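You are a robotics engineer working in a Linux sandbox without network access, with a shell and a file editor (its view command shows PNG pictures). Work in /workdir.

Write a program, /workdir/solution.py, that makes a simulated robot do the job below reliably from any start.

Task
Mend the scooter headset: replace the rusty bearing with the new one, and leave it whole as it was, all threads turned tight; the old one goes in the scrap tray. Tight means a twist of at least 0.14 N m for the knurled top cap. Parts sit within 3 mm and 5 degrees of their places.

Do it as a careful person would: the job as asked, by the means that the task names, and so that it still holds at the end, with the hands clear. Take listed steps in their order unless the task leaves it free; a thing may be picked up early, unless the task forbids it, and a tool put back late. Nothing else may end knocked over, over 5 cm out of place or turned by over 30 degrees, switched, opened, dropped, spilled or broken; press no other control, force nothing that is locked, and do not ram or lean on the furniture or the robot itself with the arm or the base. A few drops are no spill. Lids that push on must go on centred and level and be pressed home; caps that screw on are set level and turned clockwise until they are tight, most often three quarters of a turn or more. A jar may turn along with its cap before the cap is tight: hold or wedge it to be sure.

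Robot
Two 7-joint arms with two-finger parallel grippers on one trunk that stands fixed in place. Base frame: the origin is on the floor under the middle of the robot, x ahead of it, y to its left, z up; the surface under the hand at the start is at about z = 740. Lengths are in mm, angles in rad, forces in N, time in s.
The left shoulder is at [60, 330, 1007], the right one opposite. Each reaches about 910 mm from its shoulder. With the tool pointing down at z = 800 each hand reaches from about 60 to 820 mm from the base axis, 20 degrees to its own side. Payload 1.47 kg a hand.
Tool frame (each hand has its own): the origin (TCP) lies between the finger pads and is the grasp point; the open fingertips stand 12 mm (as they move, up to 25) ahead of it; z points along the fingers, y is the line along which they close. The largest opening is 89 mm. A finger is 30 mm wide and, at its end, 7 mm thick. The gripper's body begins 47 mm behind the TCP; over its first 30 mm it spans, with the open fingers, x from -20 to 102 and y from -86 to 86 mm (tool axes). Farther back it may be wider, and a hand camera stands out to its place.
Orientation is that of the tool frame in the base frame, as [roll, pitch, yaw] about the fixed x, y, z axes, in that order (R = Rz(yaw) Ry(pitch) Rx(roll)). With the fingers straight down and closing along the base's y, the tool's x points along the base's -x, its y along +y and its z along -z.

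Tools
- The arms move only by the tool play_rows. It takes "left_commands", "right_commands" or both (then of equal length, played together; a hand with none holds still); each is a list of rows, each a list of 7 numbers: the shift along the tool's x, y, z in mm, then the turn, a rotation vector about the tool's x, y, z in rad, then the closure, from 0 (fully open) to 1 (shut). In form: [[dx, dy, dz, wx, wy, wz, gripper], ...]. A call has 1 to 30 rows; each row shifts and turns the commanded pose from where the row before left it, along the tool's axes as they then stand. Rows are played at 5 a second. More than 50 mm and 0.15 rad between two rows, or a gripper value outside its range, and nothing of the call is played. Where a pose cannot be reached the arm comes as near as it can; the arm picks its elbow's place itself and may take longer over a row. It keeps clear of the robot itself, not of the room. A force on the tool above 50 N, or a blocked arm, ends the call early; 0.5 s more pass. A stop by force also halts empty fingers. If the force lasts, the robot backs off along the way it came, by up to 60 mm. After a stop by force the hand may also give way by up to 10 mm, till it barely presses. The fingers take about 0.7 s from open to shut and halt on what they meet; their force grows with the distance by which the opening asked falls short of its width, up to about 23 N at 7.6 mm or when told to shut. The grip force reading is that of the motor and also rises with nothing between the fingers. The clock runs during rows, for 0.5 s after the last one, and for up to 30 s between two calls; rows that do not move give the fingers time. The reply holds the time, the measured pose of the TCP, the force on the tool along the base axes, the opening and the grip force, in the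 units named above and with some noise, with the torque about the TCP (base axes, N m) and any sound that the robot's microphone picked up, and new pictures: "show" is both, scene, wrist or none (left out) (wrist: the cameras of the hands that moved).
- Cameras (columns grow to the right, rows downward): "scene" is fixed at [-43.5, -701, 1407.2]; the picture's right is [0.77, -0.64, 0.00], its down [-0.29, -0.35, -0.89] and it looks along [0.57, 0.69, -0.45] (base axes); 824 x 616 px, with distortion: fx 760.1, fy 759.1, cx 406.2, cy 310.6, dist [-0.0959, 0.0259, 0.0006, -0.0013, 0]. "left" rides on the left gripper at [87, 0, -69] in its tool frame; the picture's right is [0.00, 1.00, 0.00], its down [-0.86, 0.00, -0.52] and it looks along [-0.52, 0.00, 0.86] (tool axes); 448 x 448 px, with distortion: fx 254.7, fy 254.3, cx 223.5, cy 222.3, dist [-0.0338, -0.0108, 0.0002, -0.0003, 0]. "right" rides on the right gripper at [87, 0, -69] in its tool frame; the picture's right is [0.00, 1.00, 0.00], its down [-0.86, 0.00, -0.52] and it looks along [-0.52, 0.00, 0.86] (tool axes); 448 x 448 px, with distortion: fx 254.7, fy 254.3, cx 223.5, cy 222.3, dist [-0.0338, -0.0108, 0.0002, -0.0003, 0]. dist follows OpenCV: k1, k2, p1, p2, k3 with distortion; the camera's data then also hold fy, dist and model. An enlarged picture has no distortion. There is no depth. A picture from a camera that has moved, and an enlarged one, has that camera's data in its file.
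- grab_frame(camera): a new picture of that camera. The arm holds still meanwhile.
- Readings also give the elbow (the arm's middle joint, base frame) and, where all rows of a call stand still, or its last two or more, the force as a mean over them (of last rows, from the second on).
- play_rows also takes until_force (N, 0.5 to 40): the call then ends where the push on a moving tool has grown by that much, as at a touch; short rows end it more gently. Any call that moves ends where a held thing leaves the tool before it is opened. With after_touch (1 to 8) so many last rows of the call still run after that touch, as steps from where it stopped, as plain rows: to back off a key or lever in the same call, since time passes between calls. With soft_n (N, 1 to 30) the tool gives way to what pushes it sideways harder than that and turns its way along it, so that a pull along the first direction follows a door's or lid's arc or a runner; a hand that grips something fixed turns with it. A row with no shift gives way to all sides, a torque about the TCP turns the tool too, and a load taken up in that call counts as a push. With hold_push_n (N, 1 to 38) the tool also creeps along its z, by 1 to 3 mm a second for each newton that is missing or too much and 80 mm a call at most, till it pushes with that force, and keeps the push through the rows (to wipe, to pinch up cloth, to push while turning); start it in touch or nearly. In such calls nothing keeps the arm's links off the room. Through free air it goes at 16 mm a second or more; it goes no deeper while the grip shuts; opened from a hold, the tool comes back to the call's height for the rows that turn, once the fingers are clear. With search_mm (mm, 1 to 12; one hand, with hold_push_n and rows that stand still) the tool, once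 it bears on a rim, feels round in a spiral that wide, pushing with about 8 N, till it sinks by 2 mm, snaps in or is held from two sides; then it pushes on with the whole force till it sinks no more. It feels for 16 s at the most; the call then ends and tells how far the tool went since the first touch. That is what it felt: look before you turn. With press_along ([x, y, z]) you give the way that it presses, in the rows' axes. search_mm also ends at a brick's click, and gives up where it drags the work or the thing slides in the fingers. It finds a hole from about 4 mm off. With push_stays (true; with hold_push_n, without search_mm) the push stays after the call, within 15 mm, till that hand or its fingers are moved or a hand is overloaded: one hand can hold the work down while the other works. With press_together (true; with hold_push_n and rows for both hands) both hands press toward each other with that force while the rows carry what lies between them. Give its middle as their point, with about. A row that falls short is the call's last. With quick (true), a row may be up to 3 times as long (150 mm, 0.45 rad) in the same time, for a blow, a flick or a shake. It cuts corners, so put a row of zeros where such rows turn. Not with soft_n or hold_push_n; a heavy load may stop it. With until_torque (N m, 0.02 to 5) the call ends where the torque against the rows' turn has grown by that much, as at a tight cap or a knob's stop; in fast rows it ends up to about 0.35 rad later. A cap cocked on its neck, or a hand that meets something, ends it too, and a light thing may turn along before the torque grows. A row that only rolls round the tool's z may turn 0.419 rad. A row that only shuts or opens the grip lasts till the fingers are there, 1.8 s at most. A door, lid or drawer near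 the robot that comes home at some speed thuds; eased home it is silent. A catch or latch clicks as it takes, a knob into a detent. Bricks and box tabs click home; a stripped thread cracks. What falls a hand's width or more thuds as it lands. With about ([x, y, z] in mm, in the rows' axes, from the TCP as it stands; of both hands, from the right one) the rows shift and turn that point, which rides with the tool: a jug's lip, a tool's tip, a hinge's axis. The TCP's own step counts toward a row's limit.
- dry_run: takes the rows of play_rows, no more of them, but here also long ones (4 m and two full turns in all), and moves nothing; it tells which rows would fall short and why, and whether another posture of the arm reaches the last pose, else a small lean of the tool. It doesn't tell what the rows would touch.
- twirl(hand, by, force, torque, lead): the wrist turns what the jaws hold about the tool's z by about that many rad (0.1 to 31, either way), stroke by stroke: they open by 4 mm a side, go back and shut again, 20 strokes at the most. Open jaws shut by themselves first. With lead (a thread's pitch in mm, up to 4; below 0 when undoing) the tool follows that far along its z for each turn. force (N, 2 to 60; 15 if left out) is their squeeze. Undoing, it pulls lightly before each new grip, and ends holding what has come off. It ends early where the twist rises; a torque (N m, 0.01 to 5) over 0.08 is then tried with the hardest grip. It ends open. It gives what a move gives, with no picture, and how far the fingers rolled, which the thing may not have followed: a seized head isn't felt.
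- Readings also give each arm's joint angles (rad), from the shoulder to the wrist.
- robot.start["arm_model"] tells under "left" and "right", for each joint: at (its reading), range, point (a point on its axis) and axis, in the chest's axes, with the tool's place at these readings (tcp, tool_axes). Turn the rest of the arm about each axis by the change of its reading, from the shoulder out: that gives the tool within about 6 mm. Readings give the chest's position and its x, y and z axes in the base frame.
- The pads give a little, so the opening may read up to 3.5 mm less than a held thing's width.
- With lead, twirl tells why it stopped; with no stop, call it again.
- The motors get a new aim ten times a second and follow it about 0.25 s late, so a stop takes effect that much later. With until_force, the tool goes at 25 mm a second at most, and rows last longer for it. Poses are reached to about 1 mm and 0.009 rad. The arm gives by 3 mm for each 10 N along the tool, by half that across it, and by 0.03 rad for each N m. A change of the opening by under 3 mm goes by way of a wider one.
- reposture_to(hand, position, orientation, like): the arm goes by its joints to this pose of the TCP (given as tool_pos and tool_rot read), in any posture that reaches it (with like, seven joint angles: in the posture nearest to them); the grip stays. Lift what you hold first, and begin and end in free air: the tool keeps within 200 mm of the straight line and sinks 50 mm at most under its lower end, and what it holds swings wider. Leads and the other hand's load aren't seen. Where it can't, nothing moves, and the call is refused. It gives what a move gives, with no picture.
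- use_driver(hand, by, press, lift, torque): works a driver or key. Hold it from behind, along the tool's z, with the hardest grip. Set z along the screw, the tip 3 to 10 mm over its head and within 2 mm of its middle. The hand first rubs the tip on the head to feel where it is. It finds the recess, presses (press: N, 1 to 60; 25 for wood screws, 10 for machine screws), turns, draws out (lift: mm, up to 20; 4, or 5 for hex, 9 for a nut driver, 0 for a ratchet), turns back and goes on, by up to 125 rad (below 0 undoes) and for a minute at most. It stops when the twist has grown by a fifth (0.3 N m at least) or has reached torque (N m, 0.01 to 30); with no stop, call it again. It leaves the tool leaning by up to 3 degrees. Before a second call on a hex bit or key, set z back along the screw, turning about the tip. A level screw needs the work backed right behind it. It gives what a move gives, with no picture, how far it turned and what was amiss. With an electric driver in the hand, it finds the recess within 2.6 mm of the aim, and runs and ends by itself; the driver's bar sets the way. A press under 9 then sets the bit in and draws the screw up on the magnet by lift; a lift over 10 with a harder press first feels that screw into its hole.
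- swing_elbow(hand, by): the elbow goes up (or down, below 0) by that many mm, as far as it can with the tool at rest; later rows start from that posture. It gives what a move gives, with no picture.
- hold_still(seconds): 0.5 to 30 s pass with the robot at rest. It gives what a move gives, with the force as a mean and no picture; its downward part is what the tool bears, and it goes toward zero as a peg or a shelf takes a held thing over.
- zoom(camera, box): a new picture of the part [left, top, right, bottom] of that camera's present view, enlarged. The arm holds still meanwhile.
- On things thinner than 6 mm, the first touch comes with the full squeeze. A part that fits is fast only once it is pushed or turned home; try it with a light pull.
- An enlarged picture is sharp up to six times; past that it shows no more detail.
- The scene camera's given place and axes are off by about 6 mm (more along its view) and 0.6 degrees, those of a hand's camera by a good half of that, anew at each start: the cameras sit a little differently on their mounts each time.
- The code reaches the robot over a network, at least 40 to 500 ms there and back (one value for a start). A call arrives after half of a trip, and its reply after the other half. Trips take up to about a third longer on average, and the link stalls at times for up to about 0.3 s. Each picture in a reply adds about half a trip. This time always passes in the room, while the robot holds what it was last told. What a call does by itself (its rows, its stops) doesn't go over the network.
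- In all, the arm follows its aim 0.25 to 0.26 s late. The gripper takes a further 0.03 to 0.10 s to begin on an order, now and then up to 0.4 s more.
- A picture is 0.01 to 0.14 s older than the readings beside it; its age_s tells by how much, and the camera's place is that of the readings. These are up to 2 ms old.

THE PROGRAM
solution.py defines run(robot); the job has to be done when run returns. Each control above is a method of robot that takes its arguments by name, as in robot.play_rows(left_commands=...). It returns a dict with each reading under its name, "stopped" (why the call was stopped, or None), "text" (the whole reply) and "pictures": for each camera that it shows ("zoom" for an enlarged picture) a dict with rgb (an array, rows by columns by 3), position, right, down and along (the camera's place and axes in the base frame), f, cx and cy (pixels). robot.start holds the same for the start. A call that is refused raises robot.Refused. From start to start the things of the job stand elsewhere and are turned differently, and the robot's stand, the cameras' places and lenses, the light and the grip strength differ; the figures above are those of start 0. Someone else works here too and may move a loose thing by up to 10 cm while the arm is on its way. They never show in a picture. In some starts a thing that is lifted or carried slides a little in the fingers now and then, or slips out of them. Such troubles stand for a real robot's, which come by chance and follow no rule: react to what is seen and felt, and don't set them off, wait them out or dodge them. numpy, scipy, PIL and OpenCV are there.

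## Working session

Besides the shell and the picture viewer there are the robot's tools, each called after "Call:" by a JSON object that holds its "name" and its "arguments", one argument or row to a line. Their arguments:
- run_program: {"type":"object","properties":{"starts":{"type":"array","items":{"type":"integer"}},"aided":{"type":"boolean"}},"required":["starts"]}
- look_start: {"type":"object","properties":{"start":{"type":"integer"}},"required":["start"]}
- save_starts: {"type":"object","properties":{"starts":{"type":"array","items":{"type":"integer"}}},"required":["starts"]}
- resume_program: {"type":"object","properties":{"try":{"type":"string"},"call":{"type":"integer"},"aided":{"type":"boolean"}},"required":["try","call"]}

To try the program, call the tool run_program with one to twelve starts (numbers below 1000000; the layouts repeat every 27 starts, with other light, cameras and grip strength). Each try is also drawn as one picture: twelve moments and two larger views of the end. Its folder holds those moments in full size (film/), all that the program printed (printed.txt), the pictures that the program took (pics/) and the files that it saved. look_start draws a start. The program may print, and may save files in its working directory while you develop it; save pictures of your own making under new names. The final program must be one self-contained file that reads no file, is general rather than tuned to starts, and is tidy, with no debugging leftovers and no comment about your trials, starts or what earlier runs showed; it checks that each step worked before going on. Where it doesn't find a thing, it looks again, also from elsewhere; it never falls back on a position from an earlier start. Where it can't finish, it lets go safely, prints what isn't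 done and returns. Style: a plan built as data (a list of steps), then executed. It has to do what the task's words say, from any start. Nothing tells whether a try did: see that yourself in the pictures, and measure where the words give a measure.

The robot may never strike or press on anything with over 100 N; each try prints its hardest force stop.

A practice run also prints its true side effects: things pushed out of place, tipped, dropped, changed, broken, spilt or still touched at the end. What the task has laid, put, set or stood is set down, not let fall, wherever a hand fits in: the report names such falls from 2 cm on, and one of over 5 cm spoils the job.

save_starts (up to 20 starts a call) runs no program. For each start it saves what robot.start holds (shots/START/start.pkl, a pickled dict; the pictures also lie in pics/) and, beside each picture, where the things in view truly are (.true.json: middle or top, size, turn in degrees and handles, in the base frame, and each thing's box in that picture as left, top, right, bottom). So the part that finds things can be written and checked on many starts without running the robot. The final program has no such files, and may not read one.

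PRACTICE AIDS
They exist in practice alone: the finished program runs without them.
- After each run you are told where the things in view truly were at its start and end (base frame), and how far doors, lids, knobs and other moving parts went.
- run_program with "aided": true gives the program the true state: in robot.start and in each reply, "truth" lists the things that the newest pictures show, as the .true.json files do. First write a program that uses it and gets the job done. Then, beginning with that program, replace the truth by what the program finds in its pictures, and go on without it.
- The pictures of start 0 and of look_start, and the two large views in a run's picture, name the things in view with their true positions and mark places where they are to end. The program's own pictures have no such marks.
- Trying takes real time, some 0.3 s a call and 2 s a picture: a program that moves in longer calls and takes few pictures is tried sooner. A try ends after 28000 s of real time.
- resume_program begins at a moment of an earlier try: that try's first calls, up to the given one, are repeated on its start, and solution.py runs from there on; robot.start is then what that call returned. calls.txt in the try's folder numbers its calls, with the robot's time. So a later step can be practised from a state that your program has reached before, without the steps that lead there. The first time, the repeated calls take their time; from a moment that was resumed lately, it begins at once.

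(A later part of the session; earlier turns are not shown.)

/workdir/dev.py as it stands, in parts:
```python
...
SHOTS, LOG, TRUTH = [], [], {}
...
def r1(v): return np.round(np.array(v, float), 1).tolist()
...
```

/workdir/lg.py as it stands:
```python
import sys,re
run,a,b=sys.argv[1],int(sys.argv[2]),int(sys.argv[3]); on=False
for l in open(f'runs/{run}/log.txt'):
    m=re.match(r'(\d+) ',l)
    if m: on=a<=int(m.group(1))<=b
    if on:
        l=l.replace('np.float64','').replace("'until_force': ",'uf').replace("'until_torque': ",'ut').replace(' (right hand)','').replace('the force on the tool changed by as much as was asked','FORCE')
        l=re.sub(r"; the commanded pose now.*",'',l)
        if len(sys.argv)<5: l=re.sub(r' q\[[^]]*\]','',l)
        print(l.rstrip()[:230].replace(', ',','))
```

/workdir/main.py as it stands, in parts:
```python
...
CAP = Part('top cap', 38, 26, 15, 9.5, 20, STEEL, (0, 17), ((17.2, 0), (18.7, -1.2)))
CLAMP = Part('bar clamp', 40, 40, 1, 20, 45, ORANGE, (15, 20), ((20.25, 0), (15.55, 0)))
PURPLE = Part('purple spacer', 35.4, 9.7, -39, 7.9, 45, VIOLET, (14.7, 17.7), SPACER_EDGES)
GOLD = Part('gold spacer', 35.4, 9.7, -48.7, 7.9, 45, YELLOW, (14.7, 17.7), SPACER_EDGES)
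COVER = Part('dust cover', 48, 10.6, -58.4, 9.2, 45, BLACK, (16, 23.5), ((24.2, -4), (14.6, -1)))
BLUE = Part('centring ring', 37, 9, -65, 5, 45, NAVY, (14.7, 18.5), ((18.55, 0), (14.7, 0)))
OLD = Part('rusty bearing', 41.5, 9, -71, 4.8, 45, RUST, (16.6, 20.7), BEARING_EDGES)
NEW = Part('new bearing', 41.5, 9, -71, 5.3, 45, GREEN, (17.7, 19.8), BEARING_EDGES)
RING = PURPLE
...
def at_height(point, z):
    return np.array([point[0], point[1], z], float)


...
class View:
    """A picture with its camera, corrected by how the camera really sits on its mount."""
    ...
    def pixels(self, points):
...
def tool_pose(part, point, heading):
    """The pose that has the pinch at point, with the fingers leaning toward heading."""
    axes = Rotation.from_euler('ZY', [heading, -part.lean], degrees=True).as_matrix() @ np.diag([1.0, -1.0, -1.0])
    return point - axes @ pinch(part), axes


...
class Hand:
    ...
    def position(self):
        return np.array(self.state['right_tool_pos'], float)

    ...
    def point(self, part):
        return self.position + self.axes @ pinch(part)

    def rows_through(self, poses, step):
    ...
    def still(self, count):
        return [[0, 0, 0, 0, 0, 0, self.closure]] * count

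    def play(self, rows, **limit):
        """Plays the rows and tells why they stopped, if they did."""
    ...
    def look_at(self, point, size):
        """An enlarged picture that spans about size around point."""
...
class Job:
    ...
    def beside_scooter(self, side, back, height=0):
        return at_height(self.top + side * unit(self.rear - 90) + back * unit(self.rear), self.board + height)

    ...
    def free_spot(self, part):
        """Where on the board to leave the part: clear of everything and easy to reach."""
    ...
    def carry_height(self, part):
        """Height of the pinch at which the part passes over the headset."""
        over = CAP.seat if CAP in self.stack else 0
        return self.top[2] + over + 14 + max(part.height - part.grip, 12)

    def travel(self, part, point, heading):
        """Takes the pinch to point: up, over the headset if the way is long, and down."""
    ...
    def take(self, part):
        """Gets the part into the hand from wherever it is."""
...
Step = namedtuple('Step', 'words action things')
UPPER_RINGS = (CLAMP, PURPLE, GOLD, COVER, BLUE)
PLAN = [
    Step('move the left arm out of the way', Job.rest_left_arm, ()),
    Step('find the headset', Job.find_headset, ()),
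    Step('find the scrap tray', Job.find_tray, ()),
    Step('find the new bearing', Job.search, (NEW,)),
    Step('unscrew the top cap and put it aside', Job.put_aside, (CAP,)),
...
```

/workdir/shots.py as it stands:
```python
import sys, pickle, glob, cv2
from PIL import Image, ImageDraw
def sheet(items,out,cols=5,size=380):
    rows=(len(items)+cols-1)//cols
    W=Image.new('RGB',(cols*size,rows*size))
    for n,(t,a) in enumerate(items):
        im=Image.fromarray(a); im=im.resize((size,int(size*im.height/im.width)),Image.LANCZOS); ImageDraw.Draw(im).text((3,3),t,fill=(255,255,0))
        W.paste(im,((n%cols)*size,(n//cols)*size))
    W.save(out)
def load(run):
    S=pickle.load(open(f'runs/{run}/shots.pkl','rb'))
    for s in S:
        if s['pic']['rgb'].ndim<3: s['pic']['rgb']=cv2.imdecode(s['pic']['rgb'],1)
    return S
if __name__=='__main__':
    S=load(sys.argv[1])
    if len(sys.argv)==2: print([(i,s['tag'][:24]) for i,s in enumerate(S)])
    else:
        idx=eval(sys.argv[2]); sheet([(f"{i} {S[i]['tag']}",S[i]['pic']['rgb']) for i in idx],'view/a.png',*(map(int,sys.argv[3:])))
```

View /workdir/view/a.png

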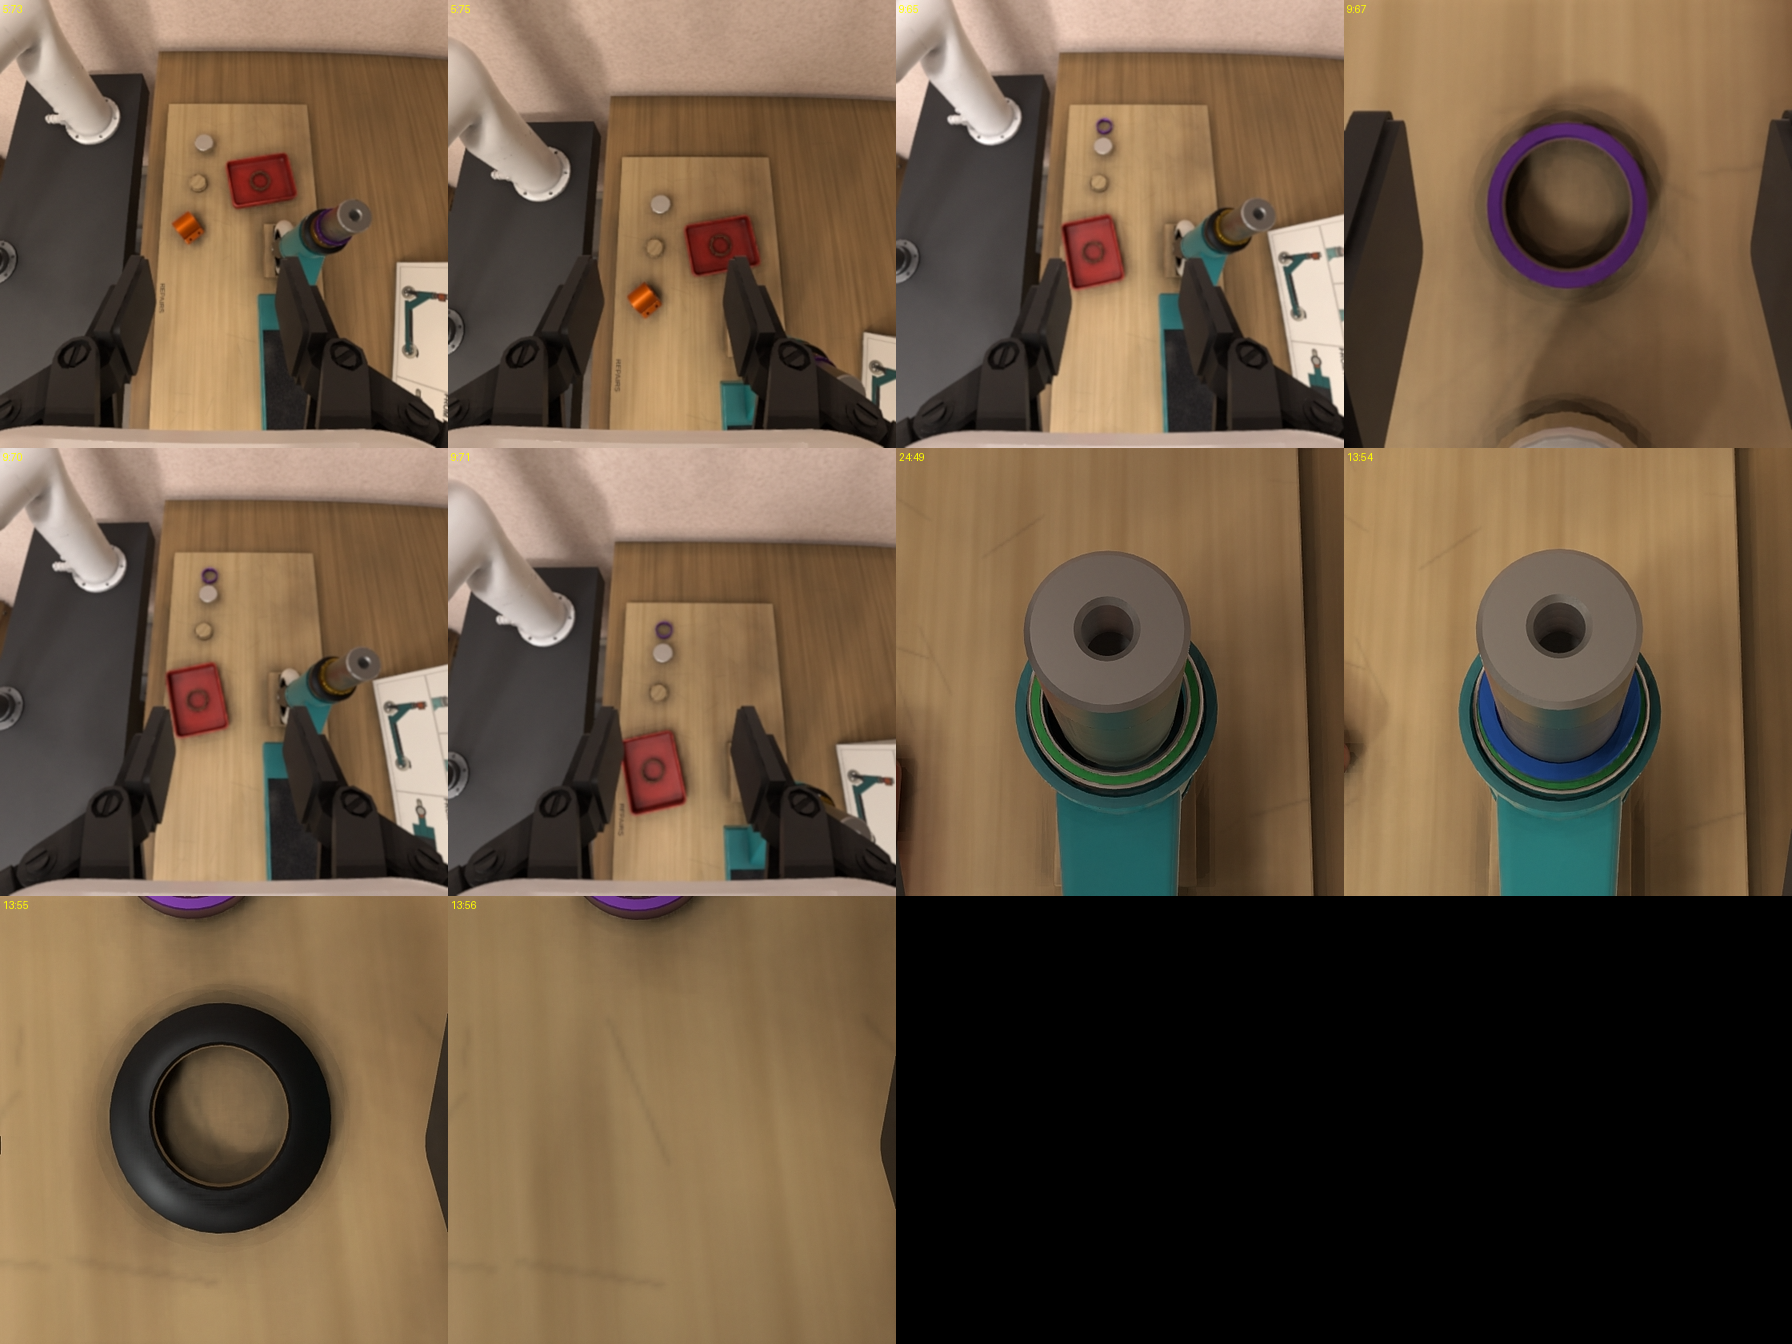

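```bash
cd /workdir; ls runs/015_start13/film | head -20; python3 - <<'E'
from PIL import Image
import glob
f=sorted(glob.glob('runs/015_start13/film/*'))
print([ (x.split('/')[-1],Image.open(x).size) for x in f])
E
python3 lg.py 015_start11 262 290 | grep -v -E "^[0-9]+ t.* 3  p" | cut -c1-150;  python3 lg.py 015_start19 284 300 | grep -v -E "^[0-9]+ t.* 3  p"| cut -c1-150
```

```text
00_0s.png
01_27s.png
02_58s.png
03_86s.png
04_114s.png
05_144s.png
06_196s.png
07_246s.png
08_308s.png
09_383s.png
10_505s.png
11_597s.png
[('00_0s.png', (640, 400)), ('01_27s.png', (640, 400)), ('02_58s.png', (640, 400)), ('03_86s.png', (640, 400)), ('04_114s.png', (640, 400)), ('05_144s.png', (640, 400)), ('06_196s.png', (640, 400)), ('07_246s.png', (640, 400)), ('08_308s.png', (640, 400)), ('09_383s.png', (640, 400)), ('10_505s.png', (640, 400)), ('11_597s.png', (640, 400))]
262 PIC 50 locate:centring<pick_up:centring
      spot_ring centring ring [420.0,-233.0,760.6] d[0.0,0.0,0.0] score 0.97
      fit_circles [419.99,-233.05,760.49] d[-0.0,-0.1,-0.1] share 0.99
264 t505.5 close_on:centring<pick_up:centring 8 {uf8} p[420.4,-238.3,783.4] h89.8 w54.8 F[0.11,0.14,-0.2] T-0.03
270 t513.7 close_on:centring<pick_up:centring 3 {uf8} p[419.0,-239.9,782.9] h89.7 w55.1 F[0.17,-0.35,0.0] T-0.02
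!!! the fingers did not close on the centring ring
278 t524.8 travel:centring<locate:centring 5  p[419.9,-239.6,833.9] h89.8 w55.1 F[-0.05,0.0,0.19] T0.02
279 PIC 51 locate:centring<pick_up:centring
      spot_ring centring ring [395.0,-258.0,760.6] d[-25.0,-25.0,0.0] score 0.00
280 PIC 52 locate:centring<pick_up:centring
      spot_ring centring ring [486.0,-285.0,760.6] d[66.0,-52.0,0.0] score 0.11
281 t529.4 travel:purple<overlook 18  p[461.8,3.9,1147.0] h90.0 w55.1 F[0.32,0.4,-0.11] T0.0
282 PIC 53 overlook<search:centring
      spot_ring centring ring [-17.4,-532.5,764.6] d[-520.0,-520.0,0.0] score 0.00
283 t532.0 travel:purple<overlook 8  p[444.4,130.5,1143.1] h89.8 w55.1 F[0.26,0.16,0.16] T-0.02
284 PIC 54 overlook<search:centring
      spot_ring centring ring [-17.4,-532.5,764.6] d[-520.0,-520.0,0.0] score 0.00
285 t535.5 travel:purple<overlook 12  p[437.9,-190.0,1143.3] h89.3 w55.1 F[-0.1,-0.48,0.15] T-0.01
286 PIC 55 overlook<search:centring
      spot_ring centring ring [485.6,-284.5,764.6] d[-17.0,-272.0,0.0] score 0.53
287 PIC 56 search:centring<locate:centring
      spot_ring centring ring [484.6,-284.5,764.6] d[-1.0,0.0,0.0] score 0.91
288 t541.3 travel:centring<locate:centring 23  p[482.2,-283.1,834.5] h-10.0 w55.1 F[0.01,-0.39,0.11] T0.01
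289 PIC 57 locate:centring<pick_up:centring
      spot_ring centring ring [487.6,-285.5,764.6] d[3.0,-1.0,0.0] score 0.88
      fit_circles [486.9,-285.53,760.63] d[-0.7,-0.1,-3.9] share 0.90
287 t558.7 pick_up:dust<take:dust 5  p[374.2,-332.7,804.8] h89.9 w0.0 F[-0.06,-0.09,0.48] T-0.01 ['stopped in row 5: the held thing left the tool; the
!!! the dust cover slipped out of the fingers
289 t565.4 travel:purple<overlook 20  p[409.3,19.1,1159.3] h90.4 w66.0 F[0.13,0.82,0.29] T-0.03
290 t566.6 travel:purple<overlook reposture_to  p[410.1,18.0,1159.4] h90.4 w66.0 F[-0.1,0.1,-0.7] T0.02
291 t567.6 travel:purple<overlook 2  p[410.0,18.1,1159.6] h90.4 w66.0 F[0.0,0.27,0.05] T-0.02
292 t569.1 travel:purple<overlook 4  p[410.2,-0.2,1144.8] h90.6 w66.0 F[0.09,-0.14,-0.05] T-0.01
293 PIC 55 overlook<search:dust
      spot_ring dust cover [609.4,111.6,766.1] d[159.0,126.0,0.0] score 0.28
294 PIC 56 search:dust<locate:dust
      spot_ring dust cover [609.4,111.6,766.1] d[0.0,0.0,0.0] score 0.33
295 t572.0 travel:purple<overlook 8  p[388.9,128.0,1144.6] h90.6 w66.0 F[0.07,0.39,0.07] T0.01
296 PIC 57 overlook<search:dust
      spot_ring dust cover [507.4,-110.4,766.1] d[57.0,-96.0,0.0] score 0.17
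297 PIC 58 search:dust<locate:dust
      spot_ring dust cover [505.4,-110.4,766.1] d[-2.0,0.0,0.0] score 0.20
298 t575.8 travel:purple<overlook 12  p[392.8,-192.3,1143.2] h90.6 w66.0 F[-0.35,-0.23,0.04] T0.0
299 PIC 59 overlook<search:dust
      spot_ring dust cover [371.4,-322.4,766.1] d[-79.0,-308.0,0.0] score 0.48
300 PIC 60 search:dust<locate:dust
      spot_ring dust cover [372.4,-323.4,766.1] d[1.0,-1.0,0.0] score 0.80
```

View /workdir/runs/015_start13/film.png

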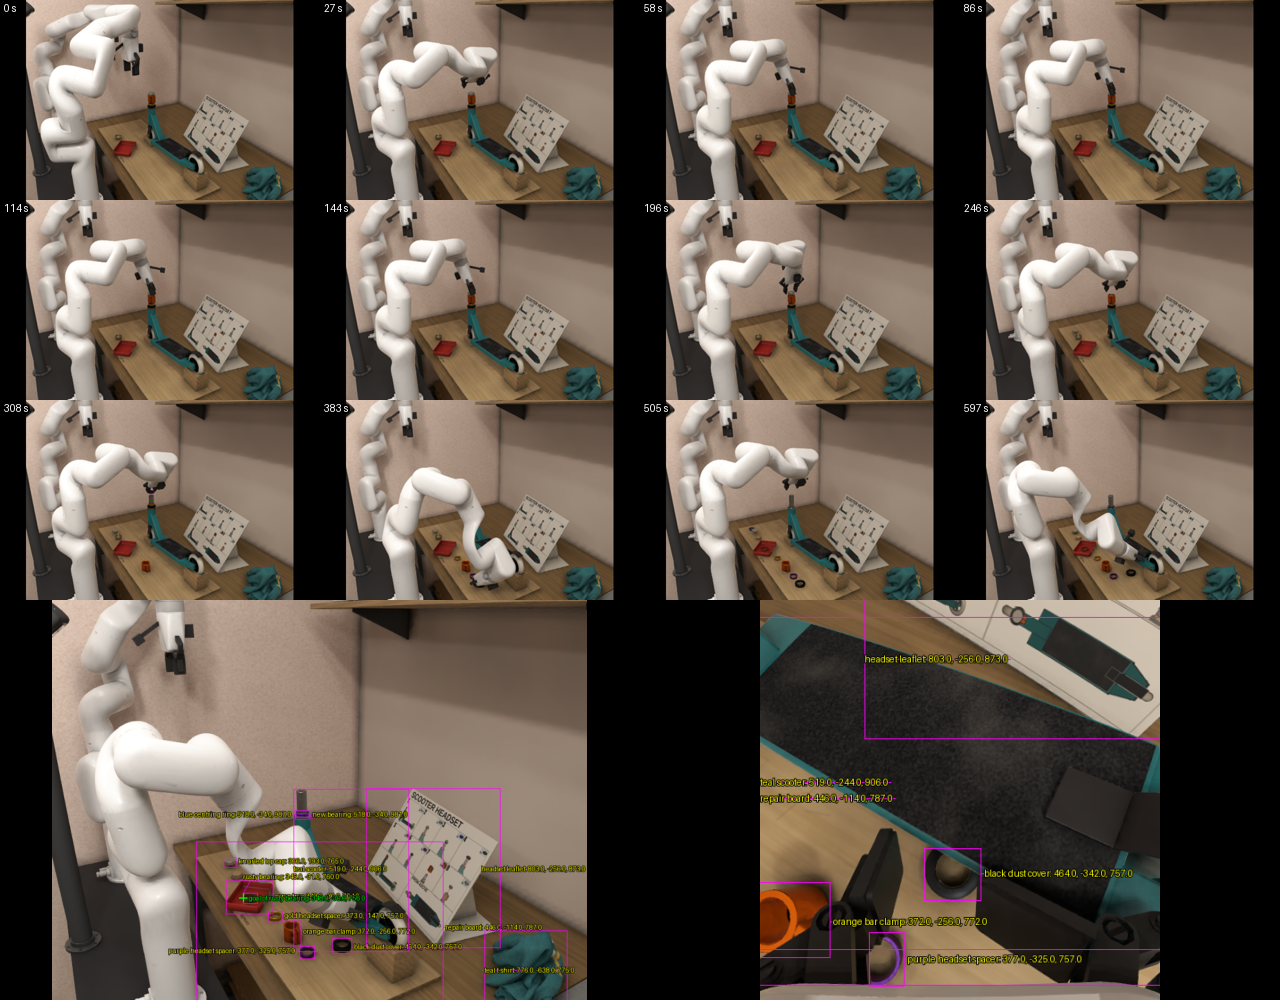

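```bash
cd /workdir; cat > t10.py <<'E'
from main import *
from shots import *
import geo, sys
from PIL import Image
BOX=eval(sys.argv[1])
def draw(pic,top,scale,crop,mount=np.zeros(6)):
    v=View(pic,mount); im=cv2.resize(pic['rgb'],None,fx=scale,fy=scale,interpolation=cv2.INTER_CUBIC)
    im=np.clip((im/255.)**0.7*255,0,255).astype(np.uint8)
    for (x0,x1,y0,y1,z0,z1) in BOX:
        C=np.array([[x,y,z] for x in (x0,x1) for y in (y0,y1) for z in (z0,z1)],float)+[top[0],top[1],752]
        for i in range(8):
            for j in (1,2,4):
                if not i&j:
                    P=(v.pixels(np.linspace(C[i],C[i+j],12))+0.5)*scale
                    cv2.polylines(im,[P.astype(np.int32)],False,(255,0,255),1,cv2.LINE_AA)
    l,t,r,b=[int(c*scale) for c in crop]; return im[t:b,l:r]
p=geo.load(0)['pictures']['scene']
a=draw(p,(471,16),3.2,(230,200,560,520))
S=load('015_start11'); b=draw(S[55]['pic'],S[55]['top'],3.0,(170,0,420,341),S[55]['mount'])
h=min(a.shape[0],b.shape[0]); Image.fromarray(np.hstack([a[:h],b[:h]])).save('view/a.png')
E
python3 t10.py "[(-50,50,-380,-95,60,86),(-235,85,-510,350,0,0)]"
```

```text
(no output)
```

View /workdir/view/a.png

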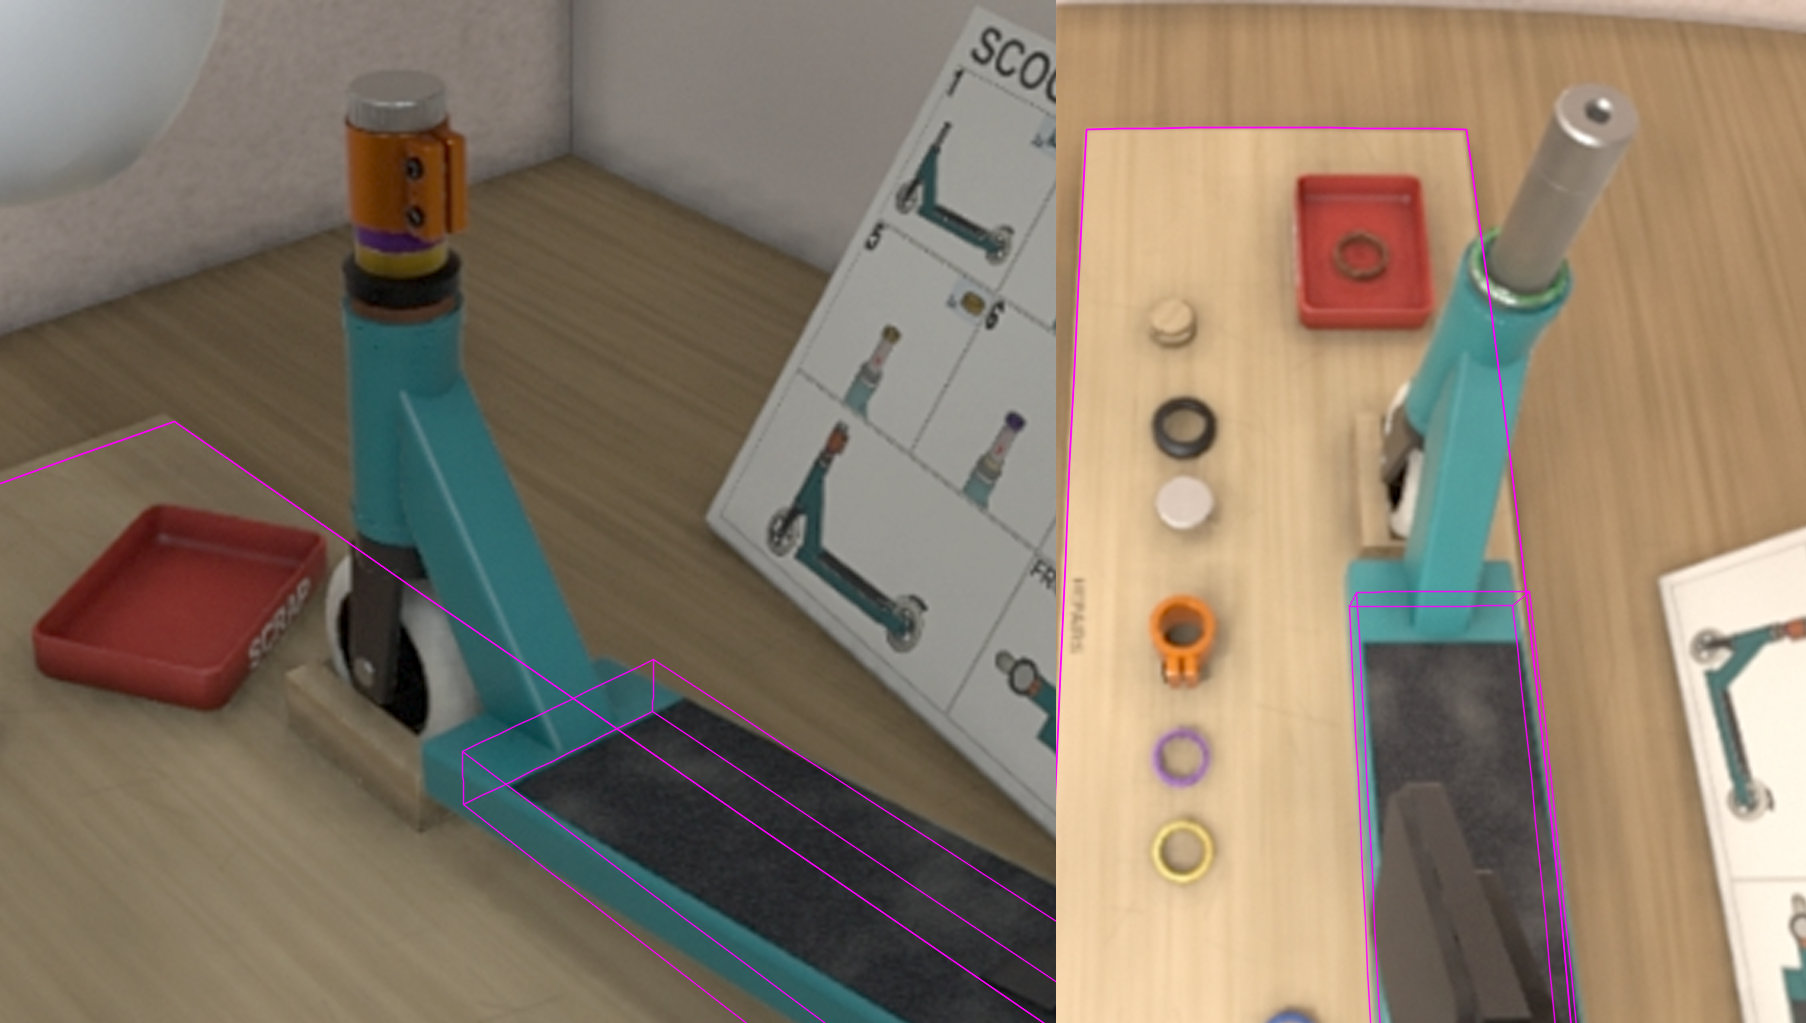

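```bash
cd /workdir; sed -i "s/a=draw(p,(471,16),3.2,(230,200,560,520))/a=draw(p,(471,16),2.3,(290,215,824,616))/; s/S\[55\]\['top'\],3.0,(170,0,420,341)/S[55]['top'],2.1,(150,0,448,448)/" t10.py; python3 t10.py "[(-50,50,-385,-68,48,72),(-32,32,-50,50,0,30),(-32,32,-470,-400,0,82),(-14,14,-475,-370,5,115),(-15,15,-100,-20,72,200)]"
```

```text
(no output)
```

View /workdir/view/a.png

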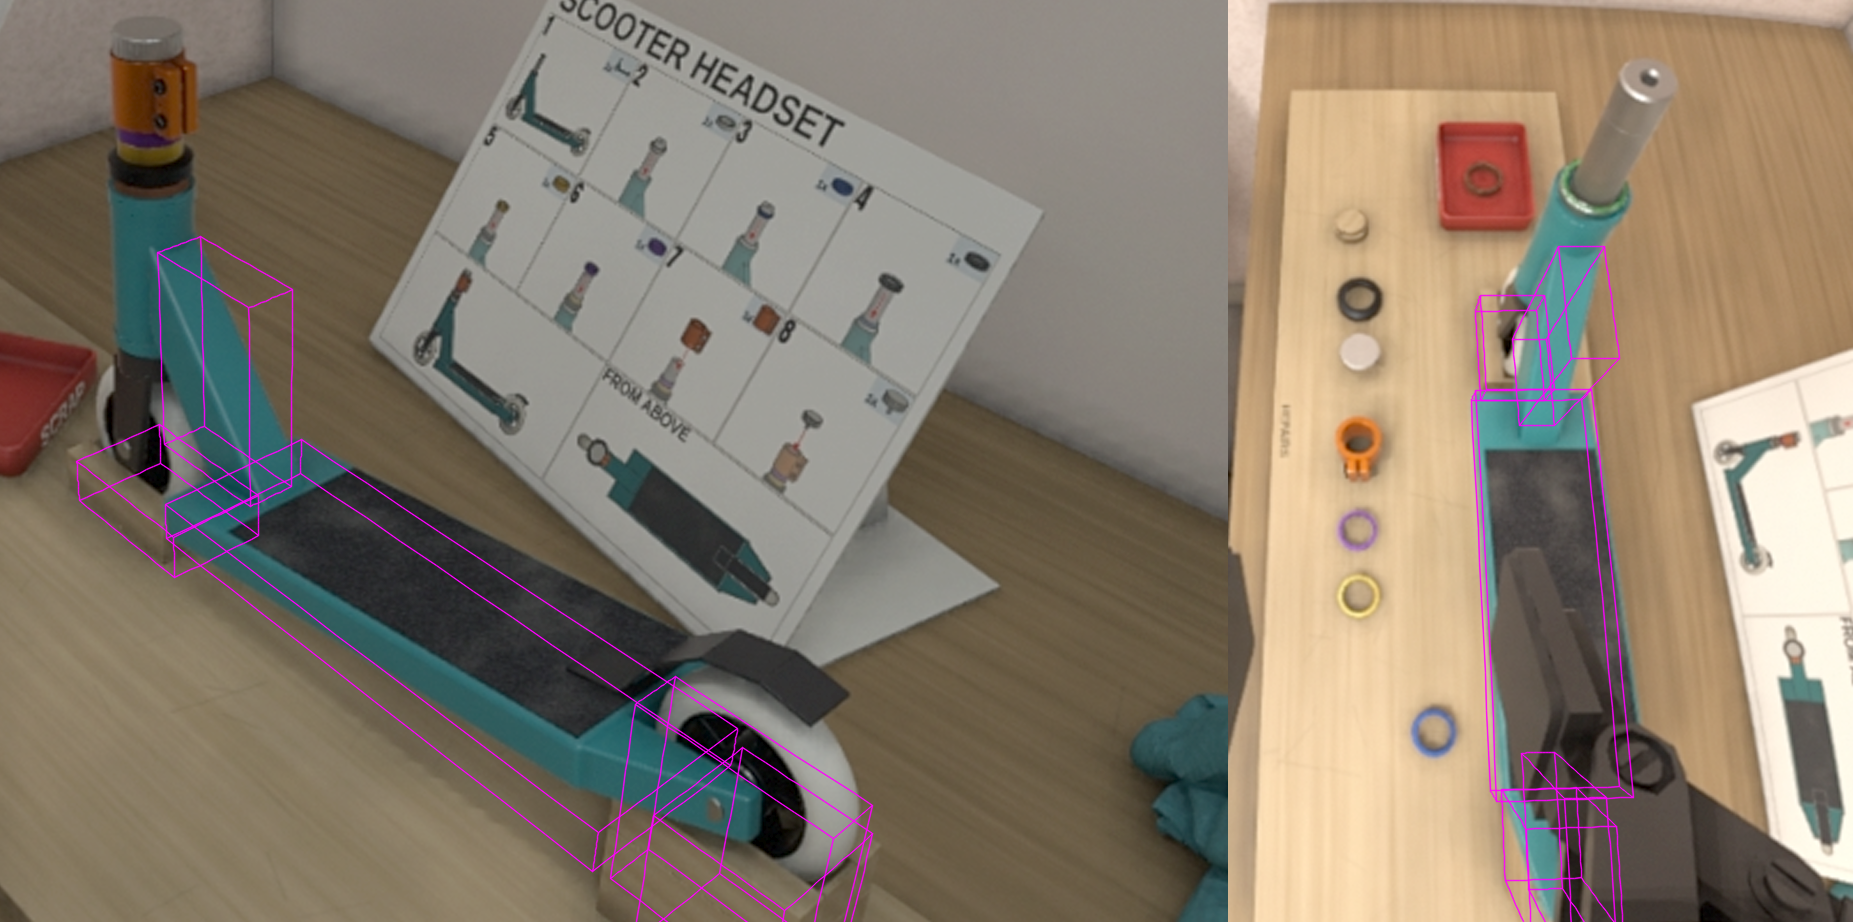

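```bash
cd /workdir; cat > scen_drop.py <<'E'

# ---- practice scenario: let parts fall and photograph them
import random
NAMES = {CAP: 'knurled top cap', CLAMP: 'orange bar clamp', PURPLE: 'purple headset spacer', GOLD: 'gold headset spacer', COVER: 'black dust cover', BLUE: 'blue centring ring', OLD: 'rusty bearing', NEW: 'new bearing'}
def fall(self, part):
    hand = self.hand
    rnd = random.Random(int(hand.position[0] * 1000) + len(self.lying))
    self.take(part)
    spot = self.free_spot(part) if len(self.lying) < 7 else self.beside_scooter(120, rnd.uniform(0, 300), 10)
    h = self.carry_height(part)
    self.travel(part, at_height(hand.point(part), h), self.front)
    way = [tool_pose(part, at_height(spot, h), self.front), tool_pose(part, at_height(spot, self.board + 90), self.front)]
    rows = hand.rows_through(way, 40)
    k = rnd.randint(2, len(rows) - 2)
    hand.load = None; hand.closure = 0.0
    rows = rows[:k] + [r[:6] + [0.0] for r in rows[k:k + 2]]
    hand.play(rows[:k + 1]); at = hand.point(part); hand.play(hand.still(5))
    self.robot.grab_frame(camera='scene')
    side = lambda p: (self.top[0] - p[0], self.top[1] - p[1])
    s, b = side(at); self.travel(RING, self.beside_scooter(np.clip(s, 135, 170), np.clip(b, -280, 400), 170), self.front)
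    hand.look_at(at_height(at, self.board), 320)
    t = TRUTH[NAMES[part]]; c = np.array(t['centre'])
    s, b = side(c); self.travel(RING, self.beside_scooter(np.clip(s, 135, 170), np.clip(b, -280, 400), 150), self.front)
    hand.look_at(c, 100)
    t = TRUTH[NAMES[part]]; c = np.array(t['centre'])
    LOG.append(f'FALL {part.name} from {r1(side(at))} h{at[2] - self.board:.0f} to {r1(side(c))} z{c[2] - 752:.0f} size {t["size"]} yaw {t.get("yaw")} { {k: v for k, v in t.items() if k not in ("name", "centre", "size", "yaw", "box")} }')
    self.lying[part] = at_height(c, c[2] + 5)
def dry(self):
    h = self.hand
    for pose in (tool_pose(RING, self.beside_scooter(150, 0, 50), 90), tool_pose(RING, np.array([250, -330, 790.]), 0), tool_pose(RING, np.array([950, 100, 790.]), 0)):
        r = self.robot.dry_run(right_commands=h.rows_through([pose], 400)[:30]); LOG.append('DRY ' + repr({k: v for k, v in r.items() if k != 'truth'})[:900])
Job.fall = fall; Job.dry = dry
PLAN[:] = PLAN[:4] + [Step('dry', dry, ()), Step('cap', fall, (CAP,)), PLAN[5]] + [Step('fall', fall, (p,)) for p in UPPER_RINGS + (OLD, NEW)]
E
cat main.py dev.py scen_drop.py > solution.py; python3 -c "import solution"; python3 - <<'E'
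import json
print(json.load(open('/workdir/shots/0/pics/000_scene.true.json'))['things'][:7])
E
```

```text
[{'name': 'new bearing', 'centre': [311.0, 166.0, 766.0], 'size': [42.0, 42.0, 9.0], 'yaw': -90.0, 'tilt': 0, 'foot_top_z': [762.0, 771.0], 'box': [193, 413, 223, 435]}, {'name': 'black dust cover', 'centre': [471.0, 16.0, 993.0], 'size': [48.0, 48.0, 11.0], 'yaw': -90.0, 'tilt': 0, 'foot_top_z': [988.0, 999.0], 'box': [337, 277, 374, 296]}, {'name': 'gold headset spacer', 'centre': [471.0, 16.0, 1004.0], 'size': [36.0, 35.0, 10.0], 'yaw': -90.0, 'tilt': 0, 'foot_top_z': [999.0, 1009.0], 'box': [341, 275, 369, 287]}, {'name': 'purple headset spacer', 'centre': [471.0, 16.0, 1013.0], 'size': [36.0, 35.0, 10.0], 'yaw': -90.0, 'tilt': 0, 'foot_top_z': [1008.0, 1018.0], 'box': [341, 270, 369, 279]}, {'name': 'orange bar clamp', 'centre': [471.0, 11.0, 1038.0], 'size': [53.0, 40.0, 40.0], 'yaw': -90.0, 'tilt': 0, 'foot_top_z': [1018.0, 1058.0], 'box': [338, 234, 376, 276]}, {'name': 'knurled top cap', 'centre': [471.0, 16.0, 1059.0], 'size': [38.0, 38.0, 26.0], 'yaw': -90.0, 'tilt': 0, 'foot_top_z': [1046.0, 1072.0], 'box': [338, 222, 369, 241]}, {'name': 'rusty bearing', 'centre': [471.0, 16.0, 981.0], 'size': [42.0, 42.0, 9.0], 'yaw': -90.0, 'tilt': 0, 'foot_top_z': [977.0, 986.0], 'box': [339, 292, 372, 301]}]
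```

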